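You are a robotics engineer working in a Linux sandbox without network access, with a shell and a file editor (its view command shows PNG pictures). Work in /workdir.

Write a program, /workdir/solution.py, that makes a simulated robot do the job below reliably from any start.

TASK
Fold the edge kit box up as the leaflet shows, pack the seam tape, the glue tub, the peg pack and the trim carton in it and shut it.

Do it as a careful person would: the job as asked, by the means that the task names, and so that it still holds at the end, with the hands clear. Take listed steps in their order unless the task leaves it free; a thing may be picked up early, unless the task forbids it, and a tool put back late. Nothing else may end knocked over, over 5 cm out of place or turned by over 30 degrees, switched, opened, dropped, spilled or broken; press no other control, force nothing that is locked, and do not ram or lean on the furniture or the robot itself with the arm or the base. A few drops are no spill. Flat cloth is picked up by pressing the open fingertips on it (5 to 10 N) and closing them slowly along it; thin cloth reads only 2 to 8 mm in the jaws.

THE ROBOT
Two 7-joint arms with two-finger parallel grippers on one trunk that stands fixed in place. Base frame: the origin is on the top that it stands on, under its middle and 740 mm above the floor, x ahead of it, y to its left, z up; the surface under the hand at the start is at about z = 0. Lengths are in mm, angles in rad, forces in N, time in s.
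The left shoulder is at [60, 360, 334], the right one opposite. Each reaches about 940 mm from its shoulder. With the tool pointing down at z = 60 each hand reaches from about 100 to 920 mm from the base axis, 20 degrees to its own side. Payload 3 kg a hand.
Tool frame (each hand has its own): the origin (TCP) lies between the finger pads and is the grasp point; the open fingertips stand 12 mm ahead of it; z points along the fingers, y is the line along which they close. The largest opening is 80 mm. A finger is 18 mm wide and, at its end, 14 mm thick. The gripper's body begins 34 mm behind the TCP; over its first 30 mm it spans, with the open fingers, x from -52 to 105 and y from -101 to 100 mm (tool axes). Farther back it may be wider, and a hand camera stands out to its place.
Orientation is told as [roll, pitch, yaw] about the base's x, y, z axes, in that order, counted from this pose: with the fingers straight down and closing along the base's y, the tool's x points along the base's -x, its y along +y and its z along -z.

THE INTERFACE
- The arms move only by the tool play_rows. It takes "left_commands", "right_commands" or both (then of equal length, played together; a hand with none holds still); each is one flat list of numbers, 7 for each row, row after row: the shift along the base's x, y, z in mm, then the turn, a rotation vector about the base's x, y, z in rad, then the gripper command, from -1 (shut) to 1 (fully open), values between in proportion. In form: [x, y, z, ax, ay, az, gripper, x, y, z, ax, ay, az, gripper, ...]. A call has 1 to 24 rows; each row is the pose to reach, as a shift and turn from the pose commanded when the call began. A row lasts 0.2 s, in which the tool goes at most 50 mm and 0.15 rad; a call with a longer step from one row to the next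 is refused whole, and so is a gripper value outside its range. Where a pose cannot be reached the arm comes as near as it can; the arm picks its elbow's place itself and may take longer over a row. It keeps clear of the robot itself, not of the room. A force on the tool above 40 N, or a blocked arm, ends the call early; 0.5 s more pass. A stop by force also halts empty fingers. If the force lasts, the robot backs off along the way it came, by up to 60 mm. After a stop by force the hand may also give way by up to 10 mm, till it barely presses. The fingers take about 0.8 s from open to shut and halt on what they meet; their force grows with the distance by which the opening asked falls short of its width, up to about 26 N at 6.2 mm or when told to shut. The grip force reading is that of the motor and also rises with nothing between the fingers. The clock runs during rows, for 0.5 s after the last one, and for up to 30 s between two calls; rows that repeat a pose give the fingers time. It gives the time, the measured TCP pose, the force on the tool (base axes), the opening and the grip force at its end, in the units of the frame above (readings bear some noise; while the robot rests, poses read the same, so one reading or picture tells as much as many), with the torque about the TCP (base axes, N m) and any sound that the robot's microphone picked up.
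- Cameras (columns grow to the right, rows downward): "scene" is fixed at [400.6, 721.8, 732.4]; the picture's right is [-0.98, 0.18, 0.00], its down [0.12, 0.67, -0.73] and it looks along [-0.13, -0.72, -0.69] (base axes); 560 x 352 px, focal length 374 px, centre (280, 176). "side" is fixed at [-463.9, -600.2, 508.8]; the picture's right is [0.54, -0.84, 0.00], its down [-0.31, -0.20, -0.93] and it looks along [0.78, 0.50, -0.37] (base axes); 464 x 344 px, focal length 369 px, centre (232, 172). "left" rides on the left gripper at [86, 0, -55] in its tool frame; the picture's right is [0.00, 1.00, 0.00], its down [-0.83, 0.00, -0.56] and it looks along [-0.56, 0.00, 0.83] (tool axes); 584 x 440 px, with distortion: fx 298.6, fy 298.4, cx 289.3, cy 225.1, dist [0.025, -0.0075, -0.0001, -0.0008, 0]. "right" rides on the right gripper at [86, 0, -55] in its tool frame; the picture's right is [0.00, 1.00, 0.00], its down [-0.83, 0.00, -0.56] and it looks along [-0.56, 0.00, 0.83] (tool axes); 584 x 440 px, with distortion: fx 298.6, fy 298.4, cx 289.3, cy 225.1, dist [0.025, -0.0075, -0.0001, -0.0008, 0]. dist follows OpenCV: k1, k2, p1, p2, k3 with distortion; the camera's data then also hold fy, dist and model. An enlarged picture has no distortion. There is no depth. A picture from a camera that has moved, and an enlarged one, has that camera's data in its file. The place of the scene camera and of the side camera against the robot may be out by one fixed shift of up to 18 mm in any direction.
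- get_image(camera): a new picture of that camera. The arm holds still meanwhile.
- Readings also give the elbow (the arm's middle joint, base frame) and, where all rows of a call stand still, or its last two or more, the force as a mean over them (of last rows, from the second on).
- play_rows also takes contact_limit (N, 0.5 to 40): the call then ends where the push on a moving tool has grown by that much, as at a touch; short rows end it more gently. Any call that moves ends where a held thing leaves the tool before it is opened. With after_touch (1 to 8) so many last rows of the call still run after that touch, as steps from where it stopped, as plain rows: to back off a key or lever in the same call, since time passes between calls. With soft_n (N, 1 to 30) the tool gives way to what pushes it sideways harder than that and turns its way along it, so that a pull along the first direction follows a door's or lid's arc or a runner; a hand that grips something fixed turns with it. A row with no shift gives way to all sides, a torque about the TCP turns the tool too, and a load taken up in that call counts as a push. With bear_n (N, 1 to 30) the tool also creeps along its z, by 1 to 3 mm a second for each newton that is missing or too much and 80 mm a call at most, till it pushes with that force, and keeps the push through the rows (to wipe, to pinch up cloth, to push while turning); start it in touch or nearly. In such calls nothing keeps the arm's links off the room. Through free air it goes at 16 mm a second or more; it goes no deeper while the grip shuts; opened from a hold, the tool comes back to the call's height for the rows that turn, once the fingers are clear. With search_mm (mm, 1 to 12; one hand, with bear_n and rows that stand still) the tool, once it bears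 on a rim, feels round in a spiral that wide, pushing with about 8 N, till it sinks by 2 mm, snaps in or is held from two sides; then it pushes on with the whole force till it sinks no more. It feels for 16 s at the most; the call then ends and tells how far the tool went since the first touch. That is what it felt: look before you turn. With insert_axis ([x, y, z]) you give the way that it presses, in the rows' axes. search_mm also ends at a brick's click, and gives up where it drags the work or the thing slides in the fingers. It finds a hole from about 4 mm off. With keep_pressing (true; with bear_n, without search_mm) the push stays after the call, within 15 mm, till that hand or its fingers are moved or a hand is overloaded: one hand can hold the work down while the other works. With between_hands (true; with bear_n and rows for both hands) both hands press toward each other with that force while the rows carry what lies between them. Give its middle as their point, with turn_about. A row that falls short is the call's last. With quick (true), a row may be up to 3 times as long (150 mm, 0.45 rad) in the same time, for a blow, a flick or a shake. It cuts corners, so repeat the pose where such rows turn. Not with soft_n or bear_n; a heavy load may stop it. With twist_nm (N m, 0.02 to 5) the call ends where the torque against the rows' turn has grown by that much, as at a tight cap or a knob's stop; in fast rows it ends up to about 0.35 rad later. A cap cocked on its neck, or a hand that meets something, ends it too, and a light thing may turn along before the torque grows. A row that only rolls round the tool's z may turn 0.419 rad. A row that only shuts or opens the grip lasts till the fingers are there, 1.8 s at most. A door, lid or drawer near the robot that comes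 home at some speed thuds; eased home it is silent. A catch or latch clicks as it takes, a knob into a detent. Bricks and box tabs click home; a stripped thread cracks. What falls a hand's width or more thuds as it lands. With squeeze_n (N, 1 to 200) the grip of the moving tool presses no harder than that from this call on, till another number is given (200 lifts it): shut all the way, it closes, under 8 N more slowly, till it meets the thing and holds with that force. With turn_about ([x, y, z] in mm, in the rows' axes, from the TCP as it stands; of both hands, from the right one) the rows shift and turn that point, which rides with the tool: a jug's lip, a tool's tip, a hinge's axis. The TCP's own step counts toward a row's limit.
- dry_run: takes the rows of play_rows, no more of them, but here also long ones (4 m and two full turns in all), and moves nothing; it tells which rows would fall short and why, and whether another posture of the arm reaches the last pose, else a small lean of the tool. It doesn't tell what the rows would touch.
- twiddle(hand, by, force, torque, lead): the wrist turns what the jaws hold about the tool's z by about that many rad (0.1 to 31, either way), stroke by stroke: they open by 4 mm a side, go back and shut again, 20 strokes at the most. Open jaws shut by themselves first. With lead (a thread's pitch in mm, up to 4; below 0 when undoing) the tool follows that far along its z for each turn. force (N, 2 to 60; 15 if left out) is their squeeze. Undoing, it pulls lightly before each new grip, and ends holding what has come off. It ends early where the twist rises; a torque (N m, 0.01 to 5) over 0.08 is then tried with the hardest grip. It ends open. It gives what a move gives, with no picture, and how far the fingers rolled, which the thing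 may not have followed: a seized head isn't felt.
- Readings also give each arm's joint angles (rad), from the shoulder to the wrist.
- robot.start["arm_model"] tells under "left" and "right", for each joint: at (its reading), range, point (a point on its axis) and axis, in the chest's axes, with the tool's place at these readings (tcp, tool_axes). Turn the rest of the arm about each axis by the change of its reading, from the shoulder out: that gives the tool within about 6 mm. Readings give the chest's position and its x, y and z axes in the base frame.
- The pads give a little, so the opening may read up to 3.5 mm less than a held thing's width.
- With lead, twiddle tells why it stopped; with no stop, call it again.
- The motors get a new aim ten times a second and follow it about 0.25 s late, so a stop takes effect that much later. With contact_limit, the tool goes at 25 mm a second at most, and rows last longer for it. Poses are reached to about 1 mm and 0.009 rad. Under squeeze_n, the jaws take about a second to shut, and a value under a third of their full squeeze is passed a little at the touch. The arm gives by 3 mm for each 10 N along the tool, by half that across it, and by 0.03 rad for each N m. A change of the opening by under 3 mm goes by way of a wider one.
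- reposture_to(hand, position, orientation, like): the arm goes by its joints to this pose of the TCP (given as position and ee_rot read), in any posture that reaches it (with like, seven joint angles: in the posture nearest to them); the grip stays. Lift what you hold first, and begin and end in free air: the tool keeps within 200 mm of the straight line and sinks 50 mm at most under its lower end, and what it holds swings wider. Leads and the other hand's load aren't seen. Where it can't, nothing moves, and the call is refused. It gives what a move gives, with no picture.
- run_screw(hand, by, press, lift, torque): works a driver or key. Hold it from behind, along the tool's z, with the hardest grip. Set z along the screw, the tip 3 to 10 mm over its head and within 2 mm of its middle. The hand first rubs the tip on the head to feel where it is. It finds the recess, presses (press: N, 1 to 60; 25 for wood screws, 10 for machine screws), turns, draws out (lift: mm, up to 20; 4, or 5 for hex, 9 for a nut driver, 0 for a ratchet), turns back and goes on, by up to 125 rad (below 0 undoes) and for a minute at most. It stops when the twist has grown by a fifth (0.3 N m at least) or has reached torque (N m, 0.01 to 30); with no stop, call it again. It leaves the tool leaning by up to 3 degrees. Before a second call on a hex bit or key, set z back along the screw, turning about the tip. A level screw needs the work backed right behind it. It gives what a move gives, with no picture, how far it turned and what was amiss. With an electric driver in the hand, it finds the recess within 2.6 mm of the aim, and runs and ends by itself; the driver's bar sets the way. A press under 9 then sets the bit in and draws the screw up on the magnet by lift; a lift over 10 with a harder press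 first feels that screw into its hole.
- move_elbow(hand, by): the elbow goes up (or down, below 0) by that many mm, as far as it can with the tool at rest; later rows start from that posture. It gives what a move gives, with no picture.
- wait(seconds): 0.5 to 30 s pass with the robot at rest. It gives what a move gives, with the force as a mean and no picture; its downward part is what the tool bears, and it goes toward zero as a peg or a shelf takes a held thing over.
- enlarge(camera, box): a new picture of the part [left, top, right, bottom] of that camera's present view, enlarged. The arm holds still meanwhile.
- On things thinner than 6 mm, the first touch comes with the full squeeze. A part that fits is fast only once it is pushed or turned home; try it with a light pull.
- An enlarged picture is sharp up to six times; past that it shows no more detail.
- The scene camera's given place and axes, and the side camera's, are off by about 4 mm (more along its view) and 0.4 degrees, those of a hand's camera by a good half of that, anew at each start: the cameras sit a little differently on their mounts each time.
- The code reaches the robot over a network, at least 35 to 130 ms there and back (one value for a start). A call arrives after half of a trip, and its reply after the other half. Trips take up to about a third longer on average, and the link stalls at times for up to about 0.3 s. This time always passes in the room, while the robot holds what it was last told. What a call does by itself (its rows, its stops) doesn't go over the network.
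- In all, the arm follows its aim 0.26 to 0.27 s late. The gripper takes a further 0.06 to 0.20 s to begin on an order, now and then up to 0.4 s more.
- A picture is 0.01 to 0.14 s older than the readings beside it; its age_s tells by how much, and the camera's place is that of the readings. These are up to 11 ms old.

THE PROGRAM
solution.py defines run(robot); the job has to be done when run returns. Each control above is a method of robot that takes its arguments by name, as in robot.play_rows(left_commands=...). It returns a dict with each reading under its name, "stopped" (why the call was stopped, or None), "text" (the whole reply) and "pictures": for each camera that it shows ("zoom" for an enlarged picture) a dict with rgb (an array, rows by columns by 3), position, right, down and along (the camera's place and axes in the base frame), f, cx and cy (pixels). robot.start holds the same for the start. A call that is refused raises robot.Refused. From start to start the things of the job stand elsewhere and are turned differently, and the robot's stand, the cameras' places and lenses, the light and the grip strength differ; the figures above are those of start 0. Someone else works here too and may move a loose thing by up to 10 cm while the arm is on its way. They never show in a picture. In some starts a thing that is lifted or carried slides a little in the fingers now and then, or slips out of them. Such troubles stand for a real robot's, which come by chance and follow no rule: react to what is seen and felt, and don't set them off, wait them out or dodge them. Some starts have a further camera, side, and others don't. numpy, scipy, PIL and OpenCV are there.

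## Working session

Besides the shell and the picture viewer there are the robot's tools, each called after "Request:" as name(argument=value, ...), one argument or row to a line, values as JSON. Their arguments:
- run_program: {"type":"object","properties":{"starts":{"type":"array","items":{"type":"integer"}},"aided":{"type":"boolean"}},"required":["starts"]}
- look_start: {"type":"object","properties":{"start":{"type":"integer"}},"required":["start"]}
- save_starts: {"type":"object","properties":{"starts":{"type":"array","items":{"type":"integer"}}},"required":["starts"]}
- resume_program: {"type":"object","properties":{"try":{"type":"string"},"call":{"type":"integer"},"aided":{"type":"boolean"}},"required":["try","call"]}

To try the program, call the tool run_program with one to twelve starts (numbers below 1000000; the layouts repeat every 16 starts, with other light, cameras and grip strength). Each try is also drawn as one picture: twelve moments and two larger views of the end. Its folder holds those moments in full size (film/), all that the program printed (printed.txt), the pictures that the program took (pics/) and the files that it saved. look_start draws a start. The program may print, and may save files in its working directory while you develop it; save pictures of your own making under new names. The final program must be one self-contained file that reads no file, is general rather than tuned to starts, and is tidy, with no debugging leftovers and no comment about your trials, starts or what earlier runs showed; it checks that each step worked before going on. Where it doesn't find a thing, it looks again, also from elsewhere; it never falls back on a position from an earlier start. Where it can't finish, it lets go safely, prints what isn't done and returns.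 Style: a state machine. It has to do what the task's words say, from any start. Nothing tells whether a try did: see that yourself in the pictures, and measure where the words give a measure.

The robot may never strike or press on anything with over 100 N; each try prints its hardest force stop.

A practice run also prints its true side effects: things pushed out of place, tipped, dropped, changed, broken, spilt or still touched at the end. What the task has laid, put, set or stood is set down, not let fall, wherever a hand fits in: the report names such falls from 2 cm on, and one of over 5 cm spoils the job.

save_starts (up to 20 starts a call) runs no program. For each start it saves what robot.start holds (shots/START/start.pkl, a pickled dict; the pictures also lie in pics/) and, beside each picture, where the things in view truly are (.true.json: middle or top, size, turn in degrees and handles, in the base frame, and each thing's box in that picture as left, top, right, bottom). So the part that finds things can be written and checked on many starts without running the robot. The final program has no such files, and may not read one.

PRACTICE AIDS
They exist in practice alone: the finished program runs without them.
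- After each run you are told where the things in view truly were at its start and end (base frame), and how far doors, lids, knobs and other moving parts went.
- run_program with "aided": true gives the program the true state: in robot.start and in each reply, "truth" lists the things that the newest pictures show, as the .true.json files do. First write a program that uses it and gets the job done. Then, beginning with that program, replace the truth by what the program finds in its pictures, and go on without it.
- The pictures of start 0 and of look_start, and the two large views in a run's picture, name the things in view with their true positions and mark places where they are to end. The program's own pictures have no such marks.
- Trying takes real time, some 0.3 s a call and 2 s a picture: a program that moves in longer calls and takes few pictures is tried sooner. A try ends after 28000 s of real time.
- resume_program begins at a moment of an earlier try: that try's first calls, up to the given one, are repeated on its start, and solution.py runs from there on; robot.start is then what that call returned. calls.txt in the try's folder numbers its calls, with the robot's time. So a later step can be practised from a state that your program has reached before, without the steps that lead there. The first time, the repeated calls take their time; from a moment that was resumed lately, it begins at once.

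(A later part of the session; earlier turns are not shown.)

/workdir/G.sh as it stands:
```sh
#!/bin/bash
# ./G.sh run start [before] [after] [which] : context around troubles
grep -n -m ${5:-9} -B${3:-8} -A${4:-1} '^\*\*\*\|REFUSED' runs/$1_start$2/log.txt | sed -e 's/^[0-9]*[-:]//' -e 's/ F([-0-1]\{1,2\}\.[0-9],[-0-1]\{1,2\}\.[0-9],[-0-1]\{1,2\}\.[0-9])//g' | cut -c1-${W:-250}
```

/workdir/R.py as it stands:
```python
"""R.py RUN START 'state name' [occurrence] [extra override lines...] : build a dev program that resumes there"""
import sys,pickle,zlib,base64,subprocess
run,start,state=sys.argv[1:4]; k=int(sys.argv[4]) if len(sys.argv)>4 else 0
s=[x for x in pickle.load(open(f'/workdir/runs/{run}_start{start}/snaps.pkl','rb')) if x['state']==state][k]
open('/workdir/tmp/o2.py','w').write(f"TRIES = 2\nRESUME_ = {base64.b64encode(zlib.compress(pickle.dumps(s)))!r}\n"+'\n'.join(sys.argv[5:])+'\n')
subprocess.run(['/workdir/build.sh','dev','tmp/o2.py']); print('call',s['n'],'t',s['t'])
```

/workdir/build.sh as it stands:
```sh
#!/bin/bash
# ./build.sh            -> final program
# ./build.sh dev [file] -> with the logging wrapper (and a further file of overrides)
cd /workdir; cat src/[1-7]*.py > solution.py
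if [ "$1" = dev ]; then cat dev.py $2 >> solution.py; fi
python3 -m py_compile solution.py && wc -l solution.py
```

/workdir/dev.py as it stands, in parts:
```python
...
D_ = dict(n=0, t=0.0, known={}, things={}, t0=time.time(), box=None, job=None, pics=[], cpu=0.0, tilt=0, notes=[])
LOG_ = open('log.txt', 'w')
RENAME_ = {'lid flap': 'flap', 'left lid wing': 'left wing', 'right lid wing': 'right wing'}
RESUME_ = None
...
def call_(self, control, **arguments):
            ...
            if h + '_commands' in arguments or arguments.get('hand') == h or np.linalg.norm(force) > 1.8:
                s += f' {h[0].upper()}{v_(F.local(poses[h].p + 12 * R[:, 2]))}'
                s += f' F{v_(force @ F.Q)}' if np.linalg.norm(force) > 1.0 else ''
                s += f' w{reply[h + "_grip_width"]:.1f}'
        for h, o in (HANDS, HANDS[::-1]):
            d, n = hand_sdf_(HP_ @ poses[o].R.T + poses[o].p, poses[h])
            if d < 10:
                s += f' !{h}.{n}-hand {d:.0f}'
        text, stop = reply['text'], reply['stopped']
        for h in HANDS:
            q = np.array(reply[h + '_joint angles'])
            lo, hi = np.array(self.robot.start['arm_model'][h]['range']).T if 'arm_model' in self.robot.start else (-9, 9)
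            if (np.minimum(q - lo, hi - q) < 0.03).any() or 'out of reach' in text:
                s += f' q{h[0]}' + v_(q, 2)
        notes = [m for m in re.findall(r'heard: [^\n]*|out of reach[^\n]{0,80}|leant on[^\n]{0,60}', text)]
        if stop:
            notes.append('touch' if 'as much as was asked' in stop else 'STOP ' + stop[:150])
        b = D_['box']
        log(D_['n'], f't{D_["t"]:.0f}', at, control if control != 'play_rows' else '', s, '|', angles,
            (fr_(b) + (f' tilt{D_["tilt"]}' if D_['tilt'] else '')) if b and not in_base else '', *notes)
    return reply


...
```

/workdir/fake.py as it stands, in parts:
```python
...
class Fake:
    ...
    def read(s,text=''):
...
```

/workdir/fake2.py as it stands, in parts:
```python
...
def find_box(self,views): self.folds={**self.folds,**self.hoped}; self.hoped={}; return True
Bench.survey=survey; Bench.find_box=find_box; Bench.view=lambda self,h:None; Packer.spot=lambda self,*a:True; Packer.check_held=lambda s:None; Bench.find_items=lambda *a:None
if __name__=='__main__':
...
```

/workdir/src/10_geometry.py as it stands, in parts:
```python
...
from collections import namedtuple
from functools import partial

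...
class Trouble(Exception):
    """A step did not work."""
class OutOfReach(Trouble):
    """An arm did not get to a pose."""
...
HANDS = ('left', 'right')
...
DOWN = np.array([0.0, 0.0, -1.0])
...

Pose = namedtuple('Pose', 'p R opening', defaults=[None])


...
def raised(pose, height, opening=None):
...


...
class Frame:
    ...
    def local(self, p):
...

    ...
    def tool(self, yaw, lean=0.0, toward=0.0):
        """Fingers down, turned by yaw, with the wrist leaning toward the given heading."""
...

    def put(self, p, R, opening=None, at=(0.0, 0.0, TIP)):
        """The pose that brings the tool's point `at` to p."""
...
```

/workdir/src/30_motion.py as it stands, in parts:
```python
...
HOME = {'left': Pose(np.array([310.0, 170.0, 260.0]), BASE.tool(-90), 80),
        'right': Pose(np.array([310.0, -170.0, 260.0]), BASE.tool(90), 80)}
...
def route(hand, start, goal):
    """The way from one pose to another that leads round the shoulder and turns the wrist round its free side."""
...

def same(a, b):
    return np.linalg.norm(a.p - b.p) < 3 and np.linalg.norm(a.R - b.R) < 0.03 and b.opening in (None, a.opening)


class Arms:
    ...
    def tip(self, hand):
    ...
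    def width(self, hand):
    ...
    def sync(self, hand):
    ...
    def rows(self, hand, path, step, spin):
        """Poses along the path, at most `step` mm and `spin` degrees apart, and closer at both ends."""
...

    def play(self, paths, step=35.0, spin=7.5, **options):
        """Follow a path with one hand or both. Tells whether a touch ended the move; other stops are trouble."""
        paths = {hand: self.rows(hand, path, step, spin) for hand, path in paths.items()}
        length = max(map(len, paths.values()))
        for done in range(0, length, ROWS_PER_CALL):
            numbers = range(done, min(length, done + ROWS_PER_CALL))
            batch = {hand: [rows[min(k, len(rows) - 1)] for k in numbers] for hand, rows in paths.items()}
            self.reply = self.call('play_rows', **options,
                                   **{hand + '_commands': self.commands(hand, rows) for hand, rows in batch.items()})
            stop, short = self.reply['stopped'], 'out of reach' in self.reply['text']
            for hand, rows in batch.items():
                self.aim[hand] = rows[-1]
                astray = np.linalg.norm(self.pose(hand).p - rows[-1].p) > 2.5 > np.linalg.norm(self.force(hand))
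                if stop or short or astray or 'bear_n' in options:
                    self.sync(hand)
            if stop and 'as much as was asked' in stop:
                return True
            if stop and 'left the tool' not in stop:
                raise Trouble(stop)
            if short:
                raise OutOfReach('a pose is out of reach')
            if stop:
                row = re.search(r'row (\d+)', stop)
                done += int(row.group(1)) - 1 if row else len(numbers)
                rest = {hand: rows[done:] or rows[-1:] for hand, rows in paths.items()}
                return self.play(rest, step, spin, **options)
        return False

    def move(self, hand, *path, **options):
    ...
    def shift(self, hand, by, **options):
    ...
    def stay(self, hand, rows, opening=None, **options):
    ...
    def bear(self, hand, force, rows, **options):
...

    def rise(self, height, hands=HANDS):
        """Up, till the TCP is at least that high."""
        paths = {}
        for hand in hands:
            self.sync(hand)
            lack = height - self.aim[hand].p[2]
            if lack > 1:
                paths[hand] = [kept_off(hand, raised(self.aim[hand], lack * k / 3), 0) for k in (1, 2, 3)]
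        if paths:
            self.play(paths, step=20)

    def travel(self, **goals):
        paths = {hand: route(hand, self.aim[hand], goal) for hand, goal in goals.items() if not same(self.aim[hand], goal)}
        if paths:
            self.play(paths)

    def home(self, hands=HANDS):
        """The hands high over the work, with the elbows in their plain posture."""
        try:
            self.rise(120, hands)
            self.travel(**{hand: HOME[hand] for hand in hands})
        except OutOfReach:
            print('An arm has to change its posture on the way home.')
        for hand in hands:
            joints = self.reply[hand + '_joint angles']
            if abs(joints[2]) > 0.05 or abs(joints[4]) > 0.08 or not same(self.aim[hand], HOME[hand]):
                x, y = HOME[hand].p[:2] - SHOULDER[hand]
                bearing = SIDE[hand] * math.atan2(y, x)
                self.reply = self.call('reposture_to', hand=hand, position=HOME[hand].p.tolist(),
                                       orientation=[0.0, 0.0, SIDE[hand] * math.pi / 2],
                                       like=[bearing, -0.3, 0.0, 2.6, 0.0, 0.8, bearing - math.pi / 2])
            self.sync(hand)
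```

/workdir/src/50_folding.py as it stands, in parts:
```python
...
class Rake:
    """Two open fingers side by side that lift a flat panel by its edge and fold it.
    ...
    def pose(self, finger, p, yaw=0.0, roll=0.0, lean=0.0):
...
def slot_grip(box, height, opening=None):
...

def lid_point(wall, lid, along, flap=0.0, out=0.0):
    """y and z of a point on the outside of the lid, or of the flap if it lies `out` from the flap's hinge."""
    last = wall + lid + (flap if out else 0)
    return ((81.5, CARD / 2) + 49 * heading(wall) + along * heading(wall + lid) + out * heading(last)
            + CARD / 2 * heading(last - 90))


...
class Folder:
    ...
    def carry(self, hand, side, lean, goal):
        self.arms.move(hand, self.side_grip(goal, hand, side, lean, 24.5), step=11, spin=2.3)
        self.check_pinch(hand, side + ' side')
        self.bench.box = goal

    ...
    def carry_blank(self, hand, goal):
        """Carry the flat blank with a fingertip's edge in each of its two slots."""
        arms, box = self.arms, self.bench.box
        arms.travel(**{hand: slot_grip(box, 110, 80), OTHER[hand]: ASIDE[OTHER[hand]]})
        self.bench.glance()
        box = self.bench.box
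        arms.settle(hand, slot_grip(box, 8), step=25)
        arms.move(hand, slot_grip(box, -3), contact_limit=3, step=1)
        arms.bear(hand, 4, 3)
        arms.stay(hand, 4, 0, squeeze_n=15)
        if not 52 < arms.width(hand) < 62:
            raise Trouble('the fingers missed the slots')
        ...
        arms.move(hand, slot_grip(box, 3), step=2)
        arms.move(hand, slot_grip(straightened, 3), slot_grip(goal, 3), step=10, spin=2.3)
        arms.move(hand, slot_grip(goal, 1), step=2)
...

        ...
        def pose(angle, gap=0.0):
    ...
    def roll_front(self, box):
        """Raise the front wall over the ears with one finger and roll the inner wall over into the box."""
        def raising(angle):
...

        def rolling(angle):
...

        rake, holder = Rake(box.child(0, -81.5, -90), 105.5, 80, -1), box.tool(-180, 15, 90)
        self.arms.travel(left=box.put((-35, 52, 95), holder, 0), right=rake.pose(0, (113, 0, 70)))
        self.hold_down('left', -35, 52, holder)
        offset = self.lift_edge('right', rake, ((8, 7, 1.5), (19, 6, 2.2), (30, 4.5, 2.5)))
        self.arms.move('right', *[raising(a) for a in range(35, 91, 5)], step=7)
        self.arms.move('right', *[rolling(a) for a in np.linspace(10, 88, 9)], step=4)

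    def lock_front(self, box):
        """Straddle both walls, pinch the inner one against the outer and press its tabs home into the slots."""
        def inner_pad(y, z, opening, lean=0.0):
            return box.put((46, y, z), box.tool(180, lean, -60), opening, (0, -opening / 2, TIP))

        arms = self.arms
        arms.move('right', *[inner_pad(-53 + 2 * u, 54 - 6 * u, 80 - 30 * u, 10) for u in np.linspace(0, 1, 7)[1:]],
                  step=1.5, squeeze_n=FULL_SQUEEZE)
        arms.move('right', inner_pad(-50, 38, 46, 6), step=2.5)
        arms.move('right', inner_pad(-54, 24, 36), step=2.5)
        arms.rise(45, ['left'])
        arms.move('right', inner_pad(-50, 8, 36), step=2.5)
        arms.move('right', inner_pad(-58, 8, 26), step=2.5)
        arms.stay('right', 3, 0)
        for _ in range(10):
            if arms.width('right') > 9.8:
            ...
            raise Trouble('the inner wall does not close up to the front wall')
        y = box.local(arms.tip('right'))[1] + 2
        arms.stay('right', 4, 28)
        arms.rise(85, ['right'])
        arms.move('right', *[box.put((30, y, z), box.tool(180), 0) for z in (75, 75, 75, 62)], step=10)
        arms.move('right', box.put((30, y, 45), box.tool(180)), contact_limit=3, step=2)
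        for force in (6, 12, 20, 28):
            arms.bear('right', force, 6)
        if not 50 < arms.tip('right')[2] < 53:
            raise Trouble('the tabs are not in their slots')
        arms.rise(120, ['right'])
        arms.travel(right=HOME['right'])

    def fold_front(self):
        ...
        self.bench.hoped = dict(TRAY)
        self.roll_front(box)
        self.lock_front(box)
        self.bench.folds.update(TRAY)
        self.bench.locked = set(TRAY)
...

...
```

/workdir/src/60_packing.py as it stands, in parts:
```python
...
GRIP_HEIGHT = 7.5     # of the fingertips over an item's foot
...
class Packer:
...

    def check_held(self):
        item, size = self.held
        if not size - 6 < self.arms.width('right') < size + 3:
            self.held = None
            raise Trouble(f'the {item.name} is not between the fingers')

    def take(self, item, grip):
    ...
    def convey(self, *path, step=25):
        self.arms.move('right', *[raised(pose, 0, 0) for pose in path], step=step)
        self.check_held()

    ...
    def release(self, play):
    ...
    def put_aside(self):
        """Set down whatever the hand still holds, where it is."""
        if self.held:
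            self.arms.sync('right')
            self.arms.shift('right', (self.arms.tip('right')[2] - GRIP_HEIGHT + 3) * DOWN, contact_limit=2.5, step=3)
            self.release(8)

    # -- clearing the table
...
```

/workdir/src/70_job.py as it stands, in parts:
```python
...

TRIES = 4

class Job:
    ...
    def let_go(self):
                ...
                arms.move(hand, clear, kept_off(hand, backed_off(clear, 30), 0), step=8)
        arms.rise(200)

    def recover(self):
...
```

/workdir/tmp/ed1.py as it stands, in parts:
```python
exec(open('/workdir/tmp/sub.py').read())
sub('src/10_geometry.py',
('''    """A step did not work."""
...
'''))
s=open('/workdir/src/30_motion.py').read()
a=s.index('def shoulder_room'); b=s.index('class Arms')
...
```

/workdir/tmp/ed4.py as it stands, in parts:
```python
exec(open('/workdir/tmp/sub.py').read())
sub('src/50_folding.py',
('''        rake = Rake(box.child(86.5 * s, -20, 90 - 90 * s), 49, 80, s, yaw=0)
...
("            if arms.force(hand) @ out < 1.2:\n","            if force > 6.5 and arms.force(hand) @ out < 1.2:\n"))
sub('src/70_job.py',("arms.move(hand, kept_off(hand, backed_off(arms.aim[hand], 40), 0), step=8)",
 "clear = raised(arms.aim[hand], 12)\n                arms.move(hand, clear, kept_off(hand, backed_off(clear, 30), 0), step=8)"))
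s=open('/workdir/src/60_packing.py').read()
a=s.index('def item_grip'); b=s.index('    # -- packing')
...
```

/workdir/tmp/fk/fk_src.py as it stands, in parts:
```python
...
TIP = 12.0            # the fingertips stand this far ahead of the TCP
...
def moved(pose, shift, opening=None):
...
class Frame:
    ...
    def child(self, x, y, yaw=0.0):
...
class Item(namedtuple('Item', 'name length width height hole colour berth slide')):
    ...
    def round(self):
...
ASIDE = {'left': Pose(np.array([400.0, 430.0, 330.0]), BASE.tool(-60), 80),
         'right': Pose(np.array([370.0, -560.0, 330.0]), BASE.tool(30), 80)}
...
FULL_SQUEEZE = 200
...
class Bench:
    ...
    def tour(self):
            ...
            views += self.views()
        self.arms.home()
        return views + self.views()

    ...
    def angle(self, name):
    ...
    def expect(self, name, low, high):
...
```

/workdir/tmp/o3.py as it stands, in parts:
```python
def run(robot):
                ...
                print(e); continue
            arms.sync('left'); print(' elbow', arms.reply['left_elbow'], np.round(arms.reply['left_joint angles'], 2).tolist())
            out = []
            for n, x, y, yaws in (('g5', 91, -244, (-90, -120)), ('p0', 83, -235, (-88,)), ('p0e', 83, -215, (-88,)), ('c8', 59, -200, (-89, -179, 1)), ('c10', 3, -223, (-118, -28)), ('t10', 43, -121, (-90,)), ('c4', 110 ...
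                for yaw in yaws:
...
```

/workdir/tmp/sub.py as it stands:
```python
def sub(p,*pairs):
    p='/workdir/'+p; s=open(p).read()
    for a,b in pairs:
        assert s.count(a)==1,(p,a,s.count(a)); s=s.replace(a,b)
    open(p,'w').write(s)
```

```bash
cd /workdir; cat > tmp/e.py <<'E'
exec(open('/workdir/tmp/sub.py').read())
sub('src/30_motion.py',
('''    def play(self, paths, step=35.0, spin=7.5, **options):
        """Follow a path with one hand or both. Tells whether a touch ended the move; other stops are trouble."""''',
'''    def play(self, paths, step=35.0, spin=7.5, carrying=False, **options):
        """Follow a path with one hand or both. Tells whether a touch ended the move; other stops are trouble.

        Card that slides out from between the fingers matters only when the hand is carrying it.
        """'''),
("""            if stop and 'left the tool' not in stop:
                raise Trouble(stop)
            if short:
                raise OutOfReach('a pose is out of reach')
""","""            if short or stop and 'near the other arm' in stop:
                raise OutOfReach('a pose is out of reach')
            if stop and (carrying or 'left the tool' not in stop):
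                raise Trouble(stop)
"""),
("""        try:
            self.rise(120, hands)
            self.travel(**{hand: HOME[hand] for hand in hands})
        except OutOfReach:
            print('An arm has to change its posture on the way home.')
""","""        for group in [hands] + [[hand] for hand in hands] * 2:
            with suppress(OutOfReach):
                self.rise(120, group)
                self.travel(**{hand: HOME[hand] for hand in group})
"""))
sub('src/10_geometry.py',("from functools import partial","from contextlib import suppress\nfrom functools import partial"))
sub('src/50_folding.py',
("24.5), step=11, spin=2.3)","24.5), step=11, spin=2.3, carrying=True)"),
("slot_grip(goal, 3), step=10, spin=2.3)","slot_grip(goal, 3), step=10, spin=2.3, carrying=True)"),
("""        arms.rise(45, ['left'])
        arms.move('right', inner_pad(-50, 8, 36), step=2.5)
        arms.move('right', inner_pad(-58, 8, 26), step=2.5)
""","""        arms.rise(45, ['left'])
        arms.home(['left'])
        arms.move('right', inner_pad(-50, 9, 36), step=2.5)
        arms.move('right', inner_pad(-58, 9, 26), step=2.5)
"""),
("""        y = box.local(arms.tip('right'))[1] + 2
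        arms.stay('right', 4, 28)
""","""        arms.bear('right', 15, 6)
        arms.bear('right', 28, 8, squeeze_n=12)
        y = box.local(arms.tip('right'))[1] + 2
        arms.stay('right', 4, 28)
"""),
("""        arms.rise(120, ['right'])
        arms.travel(right=HOME['right'])
""",""),
)
sub('src/60_packing.py',
("""        self.arms.move('right', *[raised(pose, 0, 0) for pose in path], step=step)
""","""        self.arms.move('right', *[raised(pose, 0, 0) for pose in path], step=step, carrying=True)
"""),
("""    def check_held(self):
        item, size = self.held
        if not size - 6 < self.arms.width('right') < size + 3:
            self.held = None
            raise Trouble(f'the {item.name} is not between the fingers')
""","""    def holds(self):
        return bool(self.held) and -6 < self.arms.width('right') - self.held.size < 3

    def check_held(self):
        if not self.holds():
            raise Trouble(f'the {self.held.item.name} is not between the fingers')
"""),
("""        if self.held:
            self.arms.sync('right')
            self.arms.shift('right', (self.arms.tip('right')[2] - GRIP_HEIGHT + 3) * DOWN, contact_limit=2.5, step=3)
            self.release(8)
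""","""        if self.holds():
            self.arms.sync('right')
            self.arms.shift('right', (self.arms.tip('right')[2] - GRIP_HEIGHT + 3) * DOWN, contact_limit=2.5, step=3)
            self.release(8)
        self.held = None
"""))
sub('src/70_job.py',("TRIES = 4","TRIES = 6"))
sub('dev.py',
("""        text, stop = reply['text'], reply['stopped']
""","""        text, stop = reply['text'], reply['stopped']
        print(D_['n'], at or '-', *reply['left_joint angles'], *reply['right_joint angles'], file=QLOG_, flush=True)
"""),("LOG_ = open('log.txt', 'w')","LOG_ = open('log.txt', 'w')\nQLOG_ = open('joints.txt', 'w')"),
("out of reach[^\\n]{0,80}","row \\d+: the [^\\n]{0,80}"))
E
python3 tmp/e.py; sed -i 's/Packer.check_held=lambda s:None/Packer.holds=lambda s:bool(s.held)/' fake2.py; echo "TRIES = 3" > tmp/o1.py; timeout 500 python3 fake2.py 7 | cut -c1-150; python3 R.py 064 11 'roll and lock the front wall'
```

```text
## layout 7
The box is folded, packed and shut.
   t 993 seam tape(372.9,-25.4,80.0) glue tub(300.4,-10.5,80.0) peg pack(259.6,-74.4,80.0) trim carton(329.4,-87.7,80.0)
   feet -0 left[30, 0] @ hold_side:5<fold_front_ear:1 |turn in the left front ear
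   reach -53  @ look:2<fold_front_ear:6 |turn in the left front ear
   arms -31 hand/l6 @ lock_front:11<fold_front:4 |roll and lock the front wall
   feet -3 left[30, 0] @ lift_edge:17<crease:8 |crease the left wing
1848 solution.py
call 224 t 411.9
```

```bash
cd /workdir; cat > tmp/e.py <<'E'
exec(open('/workdir/tmp/sub.py').read())
sub('src/50_folding.py',
("""        arms.rise(45, ['left'])
        arms.home(['left'])
""","""        arms.sync('left')
        arms.move('left', *[moved(arms.aim['left'], box.Q @ by) for by in ((0, 3, 20), (30, 90, 90))], step=15)
"""))
E
python3 tmp/e.py; python3 tmp/d3.py "roll and lock the front wall" "crease the flap" 10 | cut -c1-260; grep -h -A3 "let_go:1<fold_front_ear" runs/064_start{3,7,11,15}/log.txt | grep -v FIT | cut -c1-220
```

```text
roll_front:18<fold_front:3 48 43 36 29 21 14 7 6 ('l6', 'bulge') [ 0.7  0.4  0.2  2.5 -2.3  0.1  0.5] [ 0.8  0.2 -0.   2.6  0.4  0.4 -3.2]
lock_front:6<fold_front:4 4 2 -0 -2 -4 -6 -7 ('l6', 'bulge') [ 0.7  0.4  0.2  2.5 -2.3  0.1  0.5] [ 0.8  0.3  0.   2.6  0.5  0.3 -3.3]
lock_front:8<fold_front:4 -9 -9 ('l6', 'bulge') [ 0.7  0.4  0.2  2.5 -2.3  0.1  0.5] [ 0.8  0.3  0.   2.6  0.4  0.3 -3.2]
lock_front:9<fold_front:4 -5 0 3 ('l6', 'bulge') [ 0.7  0.4  0.2  2.5 -2.3  0.1  0.5] [ 0.9  0.3 -0.1  2.6  0.3  0.2 -3.1]
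lock_front:11<fold_front:4 7 26 35 37 42 46 47 ('l6', 'bulge') [ 0.8  0.4  0.2  2.5 -2.3  0.   0.5] [ 1.   0.3 -0.1  2.6  0.3  0.2 -3. ]
214 t383 let_go:1<fold_front_ear:5   L(86.6,24.6,23.7) w31.7 | RS=83 (266.0,-51.0,12.0)
215 t385 look:2<fold_front_ear:6   L(86.7,23.1,108.9) F(0.6,1.0,0.6) w31.7 R(25.1,-109.1,107.7) F(-0.7,0.1,0.8) w44.9 |  (266.0,-51.0,12.0)
216 t388 look:2<fold_front_ear:6   L(88.9,206.5,249.1) w79.7 R(18.3,-125.0,246.4) w80.5 |  (266.0,-50.9,12.0)
217 t389 look:2<fold_front_ear:6 reposture_to  L(89.1,207.1,247.8) w79.7 |  (266.0,-50.9,12.0)
--
233 t425 let_go:1<fold_front_ear:5   L(-86.3,24.7,25.1) w31.8 | LS=81 (273.3,-17.4,27.0)
234 t427 look:2<fold_front_ear:6   L(-87.0,23.7,107.7) F(0.2,-1.2,0.3) w31.8 R(-26.3,-110.1,107.9) w44.9 |  (273.3,-17.4,27.0)
235 t431 look:2<fold_front_ear:6   L(116.5,150.1,247.2) w79.7 R(-37.2,-152.6,246.6) w79.9 |  (273.3,-17.4,27.0)
236 t433 look:2<fold_front_ear:6 reposture_to  L(117.6,150.2,247.8) F(-0.1,1.3,0.3) w79.7 |  (273.3,-17.4,27.0)
--
178 t351 let_go:1<fold_front_ear:5   L(86.8,26.4,24.9) w31.5 | RS=82 (267.1,-53.5,12.0)
179 t353 look:2<fold_front_ear:6   L(86.3,27.9,108.4) w31.5 R(25.4,-109.7,108.5) w44.6 qr(-1.70,0.27,2.20,3.01,-0.06,0.23,-1.21) |  (267.1,-53.5,12.0)
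180 t356 look:2<fold_front_ear:6   L(88.6,209.9,246.6) w79.7 R(17.4,-123.1,248.0) w79.8 |  (267.1,-53.4,12.0)
181 t357 look:2<fold_front_ear:6 reposture_to  L(88.5,210.0,248.1) F(-1.0,-0.5,0.6) w79.7 |  (267.1,-53.4,12.0)
--
197 t393 let_go:1<fold_front_ear:5   L(-86.4,26.1,23.9) w31.6 | LS=82 (273.0,-18.9,27.0)
198 t395 look:2<fold_front_ear:6   L(-85.9,25.7,109.3) w31.6 R(-25.4,-108.7,107.9) w44.9 |  (273.0,-18.9,27.0)
199 t399 look:2<fold_front_ear:6   L(118.8,151.1,249.5) w79.4 R(-35.5,-153.0,248.0) w79.7 |  (273.0,-18.9,27.0)
200 t401 look:2<fold_front_ear:6 reposture_to  L(118.5,151.6,247.9) w79.4 |  (273.0,-18.9,27.0)
--
199 t359 let_go:1<fold_front_ear:5   L(86.9,24.3,24.8) w31.7 | RS=83 (265.2,-51.1,11.9)
200 t361 look:2<fold_front_ear:6   L(87.4,24.0,107.3) w31.7 R(27.1,-110.5,106.8) F(0.2,-1.1,0.5) w44.9 |  (265.2,-51.1,11.9)
201 t364 look:2<fold_front_ear:6   L(89.1,208.0,247.7) F(-0.6,0.3,1.3) w80.2 R(20.1,-125.1,246.9) w80.1 |  (265.3,-51.1,11.8)
202 t365 look:2<fold_front_ear:6 reposture_to  L(89.1,207.7,248.4) w80.2 |  (265.3,-51.1,11.8)
--
218 t402 let_go:1<fold_front_ear:5   L(-86.8,23.9,23.4) w31.6 | LS=82 (271.7,-17.3,27.2)
219 t404 look:2<fold_front_ear:6   L(-85.6,23.4,110.2) w31.6 R(-25.8,-111.4,106.0) w45.1 |  (271.7,-17.3,27.2)
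220 t408 look:2<fold_front_ear:6   L(121.8,149.0,248.1) w80.0 R(-36.7,-152.4,248.9) w80.1 |  (271.7,-17.3,27.2)
221 t410 look:2<fold_front_ear:6 reposture_to  L(119.7,149.4,247.5) w80.0 |  (271.7,-17.3,27.2)
--
221 t413 let_go:1<fold_front_ear:5   L(86.6,25.4,25.0) w31.7 | RS=83 (266.5,-52.1,12.1)
222 t416 look:2<fold_front_ear:6   L(86.3,25.1,107.9) F(-0.8,-0.8,0.3) w31.7 R(25.5,-108.1,108.8) w44.6 |  (266.5,-52.1,12.1)
223 t419 look:2<fold_front_ear:6   L(91.2,207.3,247.7) w80.0 R(16.7,-125.0,248.3) w79.7 |  (266.6,-52.3,12.1)
224 t420 look:2<fold_front_ear:6 reposture_to  L(89.8,207.8,248.0) w80.0 |  (266.6,-52.3,12.1)
--
240 t456 let_go:1<fold_front_ear:5   L(-86.5,26.3,25.1) w31.4 | LS=82 (273.0,-18.3,27.0)
241 t458 look:2<fold_front_ear:6   L(-87.0,25.6,107.0) w31.4 R(-26.4,-109.0,108.4) F(1.1,0.4,0.7) w44.5 |  (273.0,-18.3,27.0)
242 t462 look:2<fold_front_ear:6   L(117.2,150.1,248.9) F(0.6,-0.6,0.6) w80.0 R(-35.5,-152.6,247.6) F(0.8,0.2,-0.7) w79.7 |  (273.0,-18.3,27.0)
243 t464 look:2<fold_front_ear:6 reposture_to  L(118.3,150.7,247.8) F(-0.9,-0.7,1.2) w80.0 |  (273.0,-18.3,27.0)
```

```bash
cd /workdir; python3 R.py 064 11 'roll and lock the front wall'; sed -n 222,226p runs/064_start11/calls.txt | cut -c1-100
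```

```text
1848 solution.py
call 224 t 411.9
222 411.9 s reposture_to
223 412.0 s get_image
224 412.1 s get_image
225 415.7 s play_rows
226 417.8 s play_rows
```

Request:
resume_program(
  try="064_start11",
  call=224,
  aided=true,
)

```text
start 11: the program ran to its end; ended at 496 s after 42 calls; force stops 2, the hardest at 43 N; side effects: none; picture: runs/065_start11/film.png
truly, at the start (base frame, mm): edge kit box middle [210.0, 52.0, 2.0], turned 14.0 degrees; seam tape middle [384.0, -320.0, 10.0], turned 88.0 degrees; edge kit box inside top [210.0, 54.0, 3.0], turned 14.0 degrees; glue tub middle [221.0, -271.0, 12.0], turned 27.0 degrees; peg pack middle [321.0, -193.0, 11.0], turned -77.0 degrees; trim carton middle [433.0, -158.0, 10.0], turned -101.0 degrees; fabric bolt middle [464.0, -480.0, 20.0], turned -89.0 degrees; box leaflet middle [579.0, 142.0, 133.0], turned -98.0 degrees; edge kit box right front ear middle [343.0, -26.0, 2.0], turned to -0.0 degrees (shut 90.0, open 0.0); edge kit box right side middle [318.0, 78.0, 2.0], turned to 0.0 degrees (shut 90.0, open 0.0); edge kit box right back ear middle [293.0, 181.0, 2.0], turned to 0.0 degrees (shut 90.0, open 0.0)
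truly, at the end (base frame, mm): edge kit box middle [267.0, -12.0, 2.0], turned 27.0 degrees; seam tape middle [372.0, -377.0, 10.0], turned 89.0 degrees; edge kit box inside top [266.0, -11.0, 3.0], turned 27.0 degrees; glue tub middle [451.0, -278.0, 12.0], turned 27.0 degrees; peg pack middle [452.0, -358.0, 11.0], turned -90.0 degrees; trim carton middle [529.0, -364.0, 10.0], turned -90.0 degrees; edge kit box wall top middle [303.0, -82.0, 51.0], turned to 90.7 degrees (shut 90.0, open 0.0); edge kit box front wall middle [305.0, -85.0, 26.0], turned to 89.4 degrees (shut 90.0, open 0.0); edge kit box right front ear middle [354.0, -55.0, 26.0], turned to 89.6 degrees (shut 90.0, open 0.0); edge kit box inner wall middle [301.0, -79.0, 26.0], turned to 88.4 degrees (shut 90.0, open 0.0); edge kit box left back ear middle [141.0, 42.0, 26.0], turned to -0.8 degrees (shut 90.0, open 0.0); edge kit box right back ear middle [297.0, 122.0, 26.0], turned to -3.3 degrees (shut 90.0, open 0.0); edge kit box left side middle [190.0, -52.0, 26.0], turned to 89.3 degrees (shut 90.0, open 0.0); edge kit box right side middle [344.0, 28.0, 26.0], turned to 89.3 degrees (shut 90.0, open 0.0); edge kit box back wall middle [218.0, 82.0, 2.0], turned to -0.1 degrees (shut 90.0, open 0.0); edge kit box left front ear middle [252.0, -108.0, 26.0], turned to 89.6 degrees (shut 90.0, open 0.0)
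truly, parts that move: edge kit box right front ear turns from 90 (shut) to 0 (open) degrees: -0 at the start, -15.9 to 140.9 on the way, 89.6 at the end; edge kit box right side turns from 90 (shut) to 0 (open) degrees: 0 at the start, 0 to 141.8 on the way, 89.3 at the end; edge kit box right back ear turns from 90 (shut) to 0 (open) degrees: 0 at the start, -15.8 to 0.2 on the way, -3.3 at the end; edge kit box right lid wing turns from 90 (shut) to 0 (open) degrees: 0 at the start, 0 to 0.1 on the way, 0.1 at the end; edge kit box back wall turns from 90 (shut) to 0 (open) degrees: -0 at the start, -0.4 to 0.3 on the way, -0.1 at the end; edge kit box inner wall turns from 90 (shut) to 0 (open) degrees: 0 at the start, 0 to 106.5 on the way, 88.4 at the end; edge kit box wall top turns from 90 (shut) to 0 (open) degrees: -0 at the start, -0 to 97.2 on the way, 90.7 at the end; edge kit box lid turns from 90 (shut) to 0 (open) degrees: 0 at the start, -0.2 to 0.2 on the way, 0.1 at the end
Could not roll and lock the front wall: stopped in row 8 (right hand): the force on the tool passed its limit at 43 N (the readings are from after the stop) (hand on the other arm); the commanded pose is now the measured one.
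Could not roll and lock the front wall: stopped in row 5 (left hand): the force on the tool passed its limit at 43 N (the readings are from after the stop) (hand on the other arm); the commanded pose is now the measured one.
Not done: roll and lock the front wall, turn in the back ears, crease the flap, crease the left wing, crease the right wing, lift the lid, raise the back wall, pack the seam tape, pack the glue tub, pack the peg pack, pack the trim carton, shut the lid.
```

```bash
cd /workdir; W=230 ./G.sh 065 11 18 0 1 | sed -e 's/<fold_front:[0-9]//'; cat > Q.py <<'E'
"""Q.py RUN START [from] [to] : joint angles and arm gaps per call"""
import sys; sys.path.insert(0,'/workdir')
import numpy as np, armsim
a=int(sys.argv[3]) if len(sys.argv)>3 else 0; b=int(sys.argv[4]) if len(sys.argv)>4 else 9999; lim=float(sys.argv[5]) if len(sys.argv)>5 else 999
for l in open(f'/workdir/runs/{sys.argv[1]}_start{sys.argv[2]}/joints.txt'):
    w=l.split(); n=int(w[0]); q=np.array(w[2:],float)
    if a<=n<=b:
        g=armsim.gap(q[:7],q[7:])
        if g[0]<lim: print(n,w[1],f'{g[0]:.0f}',*g[1:],np.round(q[:7],1),np.round(q[7:],1))
E
python3 Q.py 065 11 235 255
```

```text
244 t453 lock_front:8   L(-34.3,51.9,4.0) F(-0.2,2.2,23.5) w0.0 R(46.6,-73.6,39.1) F(0.1,0.6,7.7) w46.5 | RFE=94 IW=26 FW=85 LS=92 RS=92 LFE=94 (271.3,-16.8,27.0)
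245 t455 lock_front:9   L(-34.2,51.8,4.0) F(-0.6,2.1,23.7) w0.0 R(46.9,-71.5,25.7) F(-0.2,3.4,3.0) w36.8 | RFE=90 IW=43 WT=97 FW=88 LS=91 LFE=90 (271.1,-16.9,26.9)
246 t458 lock_front:11   L(-6.6,147.5,86.5) w0.0 R(47.2,-66.7,25.2) F(-1.1,1.2,2.9) w36.6 | IW=39 (273.9,-22.3,26.6)
247 t461 lock_front:12   R(47.9,-63.7,9.9) w40.0 | IW=46 (272.9,-22.5,27.2)
248 t462 lock_front:13   R(48.6,-64.2,11.0) w39.3 | IW=50 WT=94 (273.5,-24.0,27.1) STOP stopped in row 2 (right hand): the held thing left the tool; the commanded pose is now the measured one
249 t463 lock_front:13   R(48.8,-69.1,9.0) F(0.5,-0.1,3.2) w29.0 | IW=59 WT=96 (270.7,-20.7,27.2)
250 t465 lock_front:14   R(48.8,-78.7,9.2) F(-0.2,-0.8,2.5) w9.0 | FW=90 IW=106 WT=74 RS=88 (266.3,-12.5,27.2)
251 t467 lock_front:20   R(48.9,-78.8,9.1) F(-3.4,-1.5,13.8) w8.9 |  (266.3,-12.3,27.2)
252 t469 lock_front:21   R(49.1,-78.3,6.6) F(-6.6,-0.0,25.4) w9.4 | IW=96 WT=84 (266.5,-12.2,27.4) heard: click, click
253 t472 lock_front:23   R(49.2,-78.3,6.8) w28.4 | IW=94 (266.8,-12.1,27.3)
254 t474 lock_front:24   R(48.4,-79.1,62.4) w28.4 |  (266.8,-12.1,27.3)
255 t476 lock_front:25   R(32.5,-76.0,61.9) w0.9 |  (266.8,-12.1,27.3)
256 t478 lock_front:26   R(32.2,-76.5,53.1) w0.9 |  (266.8,-12.1,27.3) touch
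257 t480 lock_front:28   R(32.2,-76.5,52.8) F(-1.8,-1.0,5.9) w0.8 |  (266.8,-12.1,27.3)
258 t481 lock_front:28   R(32.3,-75.8,52.3) F(-2.3,-0.2,11.6) w0.0 | WT=88 IW=91 (267.0,-12.1,27.4)
259 t483 lock_front:28   R(32.4,-75.8,52.2) F(-3.9,0.0,19.1) w0.0 |  (267.0,-12.1,27.4)
260 t485 lock_front:28   R(32.4,-75.5,51.9) F(-6.2,-0.3,26.9) w0.0 | WT=91 IW=88 (267.1,-12.0,27.4)
261 t487 look:2   L(4.7,80.7,123.6) F(0.7,2.4,1.0) w0.0 R(32.8,-84.8,102.1) w0.0 !left.body-hand -6 !right.body-hand -6 ql(0.98,-0.15,-0.16,3.04,-0.76,-0.07,-1.10) | LS=89 (267.0,-12.1,27.5) STOP stopped in row 8 (rig
*** TROUBLE in roll and lock the front wall: stopped in row 8 (right hand): the force on the tool passed its limit at 43 N (the readings are from after the stop) (hand on the other arm); the commanded pose is now the measured one
235 lift_edge:12<roll_front:16 93 l6 bulge [ 0.7  0.5  0.3  2.5 -2.3  0.1  0.5] [ 0.6  0.3  0.   2.8  0.2 -0.  -1.7]
236 lift_edge:14<roll_front:16 89 l6 bulge [ 0.7  0.5  0.3  2.5 -2.3  0.1  0.5] [ 0.6  0.3 -0.   2.8  0.2  0.1 -1.7]
237 lift_edge:17<roll_front:16 92 l6 bulge [ 0.7  0.5  0.3  2.5 -2.3  0.1  0.5] [ 0.6  0.3 -0.   2.8  0.2  0.  -1.7]
238 lift_edge:21<roll_front:16 93 l6 bulge [ 0.7  0.5  0.3  2.5 -2.3  0.1  0.5] [ 0.6  0.3 -0.   2.8  0.2  0.1 -1.7]
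239 lift_edge:21<roll_front:16 96 l6 bulge [ 0.7  0.5  0.3  2.5 -2.3  0.1  0.5] [ 0.6  0.2 -0.1  2.8  0.1  0.1 -1.7]
240 lift_edge:21<roll_front:16 100 l6 bulge [ 0.7  0.5  0.3  2.5 -2.3  0.1  0.5] [ 0.7  0.1 -0.1  2.9  0.1  0.2 -1.6]
241 roll_front:17<fold_front:3 55 l6 hand [ 0.7  0.5  0.3  2.5 -2.3  0.1  0.5] [ 0.6  0.1  0.   2.7  0.3  0.5 -3.2]
242 roll_front:18<fold_front:3 17 l6 bulge [ 0.7  0.5  0.3  2.5 -2.3  0.1  0.5] [ 0.6  0.2  0.1  2.6  0.3  0.4 -3.2]
243 lock_front:6<fold_front:4 3 l6 bulge [ 0.7  0.5  0.3  2.5 -2.3  0.1  0.5] [ 0.7  0.3  0.1  2.6  0.5  0.3 -3.3]
244 lock_front:8<fold_front:4 2 l6 bulge [ 0.7  0.5  0.3  2.5 -2.3  0.1  0.5] [ 0.7  0.3  0.1  2.6  0.4  0.3 -3.2]
245 lock_front:9<fold_front:4 13 l6 bulge [ 0.7  0.5  0.3  2.5 -2.3  0.1  0.5] [ 0.9  0.3 -0.1  2.6  0.2  0.2 -2.9]
246 lock_front:11<fold_front:4 57 hand bulge [ 0.5  0.   0.3  2.8 -2.5 -0.1  0.6] [ 0.9  0.3 -0.1  2.6  0.2  0.2 -2.9]
247 lock_front:12<fold_front:4 48 hand bulge [ 0.5  0.   0.3  2.8 -2.5 -0.1  0.6] [ 0.9  0.4 -0.1  2.6  0.2  0.1 -3. ]
248 lock_front:13<fold_front:4 49 hand bulge [ 0.5  0.   0.3  2.8 -2.5 -0.1  0.6] [ 0.9  0.4 -0.1  2.6  0.2  0.1 -3. ]
249 lock_front:13<fold_front:4 50 hand bulge [ 0.5  0.   0.3  2.8 -2.5 -0.1  0.6] [ 0.9  0.4 -0.1  2.6  0.2  0.1 -2.9]
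250 lock_front:14<fold_front:4 50 hand bulge [ 0.5  0.   0.3  2.8 -2.5 -0.1  0.6] [ 0.9  0.4 -0.1  2.6  0.2  0.1 -2.9]
251 lock_front:20<fold_front:4 50 hand bulge [ 0.5  0.   0.3  2.8 -2.5 -0.1  0.6] [ 0.9  0.4 -0.1  2.6  0.2  0.1 -2.9]
252 lock_front:21<fold_front:4 49 hand bulge [ 0.5  0.   0.3  2.8 -2.5 -0.1  0.6] [ 0.9  0.4 -0.1  2.6  0.2  0.1 -2.9]
253 lock_front:23<fold_front:4 49 hand bulge [ 0.5  0.   0.3  2.8 -2.5 -0.1  0.6] [ 0.9  0.4 -0.1  2.6  0.2  0.1 -2.9]
254 lock_front:24<fold_front:4 85 hand bulge [ 0.5  0.   0.3  2.8 -2.5 -0.1  0.6] [ 1.   0.2 -0.1  2.7  0.1  0.3 -2.9]
255 lock_front:25<fold_front:4 92 hand l7 [ 0.5  0.   0.3  2.8 -2.5 -0.1  0.6] [ 1.   0.2 -0.1  2.7  0.1  0.3 -2.8]
```

```bash
cd /workdir; cat > tmp/e.py <<'E'
exec(open('/workdir/tmp/sub.py').read())
sub('src/50_folding.py',
("((0, 3, 20), (30, 90, 90))], step=15)","((0, 3, 20), (-15, 35, 45))], step=15)"),
("""        arms.bear('right', 15, 6)
        arms.bear('right', 28, 8, squeeze_n=12)
""","""        arms.bear('right', 28, 12, squeeze_n=12)
"""),
("""        arms.rise(85, ['right'])
        arms.move('right', *[box.put((30, y, z), box.tool(180), 0) for z in (75, 75, 75, 62)], step=10)
""","""        arms.rise(80, ['right'])
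        arms.move('right', *[box.put((30, y, z), box.tool(180), 0) for z in (68, 68, 68, 68, 60)], step=10)
"""),
("for force in (6, 12, 20, 28):","for force in (10, 20, 28):"),
("""            raise Trouble('the tabs are not in their slots')
""","""            raise Trouble('the tabs are not in their slots')
        arms.move('right', *[box.put((30, y - back, z), box.tool(180)) for back, z in ((0, 65), (60, 85))], step=20)
        arms.home(['right'])
"""))
sub('src/10_geometry.py',
("""
Pose = namedtuple""","""HAND_BALLS = np.array([(0, y, -67, 34) for y in range(-72, 73, 24)] + [(x, 0, -62, 22) for x in (-32, 55, 86)]
                      + [(0, 0, z, 46) for z in range(-215, -120, 30)] + [(0, y, -8, 18) for y in (-45, 0, 45)], float)

Pose = namedtuple"""))
sub('src/30_motion.py',
("def same(a, b):",'''def hand_gap(a, b):
    """How far two hands, taken as clusters of balls, keep off each other."""
    centres, radii = [pose.p + HAND_BALLS[:, :3] @ pose.R.T for pose in (a, b)], HAND_BALLS[:, 3]
    return (np.linalg.norm(centres[0][:, None] - centres[1], axis=2) - radii[:, None] - radii).min()


def same(a, b):'''),
("    def rise(self, height, hands=HANDS):",'''    def roam(self, paths, step):
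        """Follow paths through free air, unless the hands would meet on them."""
        ways = [self.rows(hand, paths.get(hand, [self.aim[hand]]), step, 7.5) for hand in HANDS]
        gaps = [hand_gap(*(way[min(k, len(way) - 1)] for way in ways)) for k in range(max(map(len, ways)))]
        if min(gaps) < min(3, gaps[0] - 2):
            raise OutOfReach('the hands would meet')
        if paths:
            self.play(paths, step)

    def rise(self, height, hands=HANDS):'''),
("""        if paths:
            self.play(paths, step=20)
""","""        self.roam(paths, 20)
"""),
("""        paths = {hand: route(hand, self.aim[hand], goal) for hand, goal in goals.items() if not same(self.aim[hand], goal)}
        if paths:
            self.play(paths)
""","""        goals = {hand: goal for hand, goal in goals.items() if not same(self.aim[hand], goal)}
        self.roam({hand: route(hand, self.aim[hand], goal) for hand, goal in goals.items()}, 35)
"""))
sub('src/70_job.py',("        arms.rise(200)\n","        arms.home()\n"))
E
python3 tmp/e.py; timeout 500 python3 fake2.py 7 1 | cut -c1-150;  python3 R.py 064 11 'roll and lock the front wall'
```

```text
## layout 7
The box is folded, packed and shut.
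   t 992 seam tape(372.9,-25.4,80.0) glue tub(300.4,-10.5,80.0) peg pack(259.6,-74.4,80.0) trim carton(329.4,-87.7,80.0)
   feet -0 left[30, 0] @ hold_side:5<fold_front_ear:1 |turn in the left front ear
   reach -53  @ look:2<fold_front_ear:6 |turn in the left front ear
   feet -3 left[30, 0] @ lift_edge:17<crease:8 |crease the left wing
## layout 1
The box is folded, packed and shut.
   t 1005 seam tape(372.9,-25.4,80.0) glue tub(300.4,-10.5,80.0) peg pack(259.6,-74.4,80.0) trim carton(329.4,-87.7,80.0)
   leaflet 1 right @ take:10<fetch:2 |clear the table
   leaflet 1 right @ convey:1<take:15 |clear the table
   feet -0 left[30, 0] @ hold_side:5<fold_front_ear:1 |turn in the left front ear
   reach -53  @ look:2<fold_front_ear:6 |turn in the left front ear
   feet -3 left[30, 0] @ lift_edge:17<crease:8 |crease the left wing
   leaflet 7 right @ hold_side:5<raise_lid:10 |raise the back wall
   leaflet 7 right @ raise_lid:15<raise_back_wall:2 |raise the back wall
   leaflet 7 right @ raise_back_wall:5 |raise the back wall
   leaflet 7 right @ let_go:1<raise_back_wall:7 |raise the back wall
   leaflet 12 right @ take:10<get_at:7 |pack the peg pack
   leaflet 7 right @ hold_side:5<raise_lid:10 |shut the lid
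   leaflet 7 right @ raise_lid:15<shut_lid:18 |shut the lid
   leaflet 7 right @ shut_lid:19 |shut the lid
   leaflet 7 right @ let_go:1<shut_lid:20 |shut the lid
1864 solution.py
call 224 t 411.9
```

```bash
cd /workdir; python3 - <<'E'
s=open('src/50_folding.py').read()
a=s.index("        self.arms.move('right', *[rolling(a)"); b=s.index("        arms.stay('right', 3, 0)\n        for _ in range(10)")
s=s[:a]+'''        arms.move('right', *[rolling(a) for a in np.linspace(10, 88, 9)], step=4)
        arms.move('right', *[astride_front(box, -53 + 2 * u, 54 - 6 * u, 80 - 30 * u, 10) for u in np.linspace(0, 1, 7)[1:]],
                  step=1.5)
        arms.move('right', astride_front(box, -50, 38, 46, 6), step=2.5)
        arms.move('right', astride_front(box, -54, 24, 36), step=2.5)
        arms.sync('left')
        arms.move('left', *[moved(arms.aim['left'], box.Q @ by) for by in ((0, 3, 20), (-15, 35, 45))], step=15)
        arms.move('right', astride_front(box, -50, 9, 36), step=2.5)

    def lock_front(self, box):
        """Pinch the inner wall against the outer one and press its tabs home into the slots."""
        arms = self.arms
        arms.move('right', astride_front(box, -58, 9, 26), step=2.5, squeeze_n=FULL_SQUEEZE)
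'''+s[b:]
s=s.replace('''        rake, holder = Rake(box.child(0, -81.5, -90), 105.5, 80, -1), box.tool(-180, 15, 90)
        self.arms.travel(left''','''        arms, rake, holder = self.arms, Rake(box.child(0, -81.5, -90), 105.5, 80, -1), box.tool(-180, 15, 90)
        arms.travel(left''').replace("        self.arms.move('right', *[raising(a)","        arms.move('right', *[raising(a)")
s=s.replace('''def lid_point(''','''def astride_front(box, y, z, opening, lean=0.0):
    """The right hand astride the front wall, with the tip of its inner pad at that y and z."""
    return box.put((46, y, z), box.tool(180, lean, -60), opening, (0, -opening / 2, TIP))


def lid_point(''')
s=s.replace('''        self.roll_front(box)
        self.lock_front(box)
''','''        if self.bench.angle('front wall') < 15:
            self.roll_front(box)
        else:
            self.bench.expect('front wall', 80, 100)
            self.arms.travel(left=ASIDE['left'], right=astride_front(box, -58, 75, 40))
            self.arms.move('right', astride_front(box, -58, 12, 40), step=5)
        self.lock_front(box)
''')
open('src/50_folding.py','w').write(s)
E
sed -i "s/arms.move('right', \*\[astride_front(box, -53 + 2 \* u, 54 - 6 \* u, 80 - 30 \* u, 10) for u in np.linspace(0, 1, 7)\[1:\]\],/&/" src/50_folding.py; timeout 500 python3 fake2.py 7 | cut -c1-150;  python3 R.py 064 11 'roll and lock the front wall'
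```

```text
## layout 7
The box is folded, packed and shut.
   t 992 seam tape(372.9,-25.4,80.0) glue tub(300.4,-10.5,80.0) peg pack(259.6,-74.4,80.0) trim carton(329.4,-87.7,80.0)
   feet -0 left[30, 0] @ hold_side:5<fold_front_ear:1 |turn in the left front ear
   reach -53  @ look:2<fold_front_ear:6 |turn in the left front ear
   feet -3 left[30, 0] @ lift_edge:17<crease:8 |crease the left wing
1871 solution.py
call 224 t 411.9
```

Request:
resume_program(
  try="064_start11",
  call=224,
  aided=true,
)

```text
start 11: the program ran to its end; ended at 1071 s after 318 calls; force stops 0; side effects: none; picture: runs/066_start11/film.png
truly, at the start (base frame, mm): edge kit box middle [210.0, 52.0, 2.0], turned 14.0 degrees; seam tape middle [384.0, -320.0, 10.0], turned 88.0 degrees; edge kit box inside top [210.0, 54.0, 3.0], turned 14.0 degrees; glue tub middle [221.0, -271.0, 12.0], turned 27.0 degrees; peg pack middle [321.0, -193.0, 11.0], turned -77.0 degrees; trim carton middle [433.0, -158.0, 10.0], turned -101.0 degrees; fabric bolt middle [464.0, -480.0, 20.0], turned -89.0 degrees; box leaflet middle [579.0, 142.0, 133.0], turned -98.0 degrees; edge kit box right front ear middle [343.0, -26.0, 2.0], turned to -0.0 degrees (shut 90.0, open 0.0); edge kit box right side middle [318.0, 78.0, 2.0], turned to 0.0 degrees (shut 90.0, open 0.0); edge kit box right back ear middle [293.0, 181.0, 2.0], turned to 0.0 degrees (shut 90.0, open 0.0)
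truly, at the end (base frame, mm): edge kit box middle [316.0, -68.0, 2.0], turned -9.0 degrees; seam tape middle [375.0, -33.0, 13.0], turned 63.0 degrees; edge kit box inside top [316.0, -66.0, 3.0], turned -9.0 degrees; glue tub middle [301.0, -18.0, 15.0], turned 18.0 degrees; peg pack middle [259.0, -83.0, 14.0], turned -99.0 degrees; trim carton middle [331.0, -100.0, 13.0], turned -100.0 degrees; edge kit box lid flap middle [336.0, 52.0, 201.0], turned to 62.9 degrees (shut 90.0, open 0.0); edge kit box lid middle [336.0, 56.0, 114.0], turned to 33.0 degrees (shut 90.0, open 0.0); edge kit box left lid wing middle [252.0, 52.0, 120.0], turned to 89.9 degrees (shut 90.0, open 0.0); edge kit box wall top middle [303.0, -146.0, 51.0], turned to 89.2 degrees (shut 90.0, open 0.0); edge kit box right lid wing middle [415.0, 25.0, 120.0], turned to 89.4 degrees (shut 90.0, open 0.0); edge kit box front wall middle [303.0, -149.0, 26.0], turned to 89.4 degrees (shut 90.0, open 0.0); edge kit box inner wall middle [304.0, -142.0, 27.0], turned to 90.0 degrees (shut 90.0, open 0.0); edge kit box left front ear middle [247.0, -136.0, 25.0], turned to 89.6 degrees (shut 90.0, open 0.0); edge kit box right side middle [401.0, -82.0, 26.0], turned to 89.8 degrees (shut 90.0, open 0.0); edge kit box left side middle [231.0, -54.0, 26.0], turned to 91.4 degrees (shut 90.0, open 0.0)
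truly, parts that move: edge kit box right front ear turns from 90 (shut) to 0 (open) degrees: -0 at the start, -0 to 93.6 on the way, 89.6 at the end; edge kit box right side turns from 90 (shut) to 0 (open) degrees: 0 at the start, 0 to 91.5 on the way, 89.8 at the end; edge kit box right back ear turns from 90 (shut) to 0 (open) degrees: 0 at the start, -3.4 to 159.8 on the way, 92.5 at the end; edge kit box left front ear turns from 90 (shut) to 0 (open) degrees: 80.4 at the start, 80.4 to 94.2 on the way, 89.6 at the end; edge kit box inner wall turns from 90 (shut) to 0 (open) degrees: 0.1 at the start, 0.1 to 107 on the way, 90 at the end; edge kit box wall top turns from 90 (shut) to 0 (open) degrees: 0.1 at the start, 0.1 to 93.8 on the way, 89.2 at the end; edge kit box front wall turns from 90 (shut) to 0 (open) degrees: 0 at the start, 0 to 90.5 on the way, 89.4 at the end; edge kit box right lid wing turns from 90 (shut) to 0 (open) degrees: 0.1 at the start, 0.1 to 156.5 on the way, 89.4 at the end
Could not shut the lid: the box is not where it was.
Could not shut the lid: the box is not where it was.
Not done: shut the lid.
```

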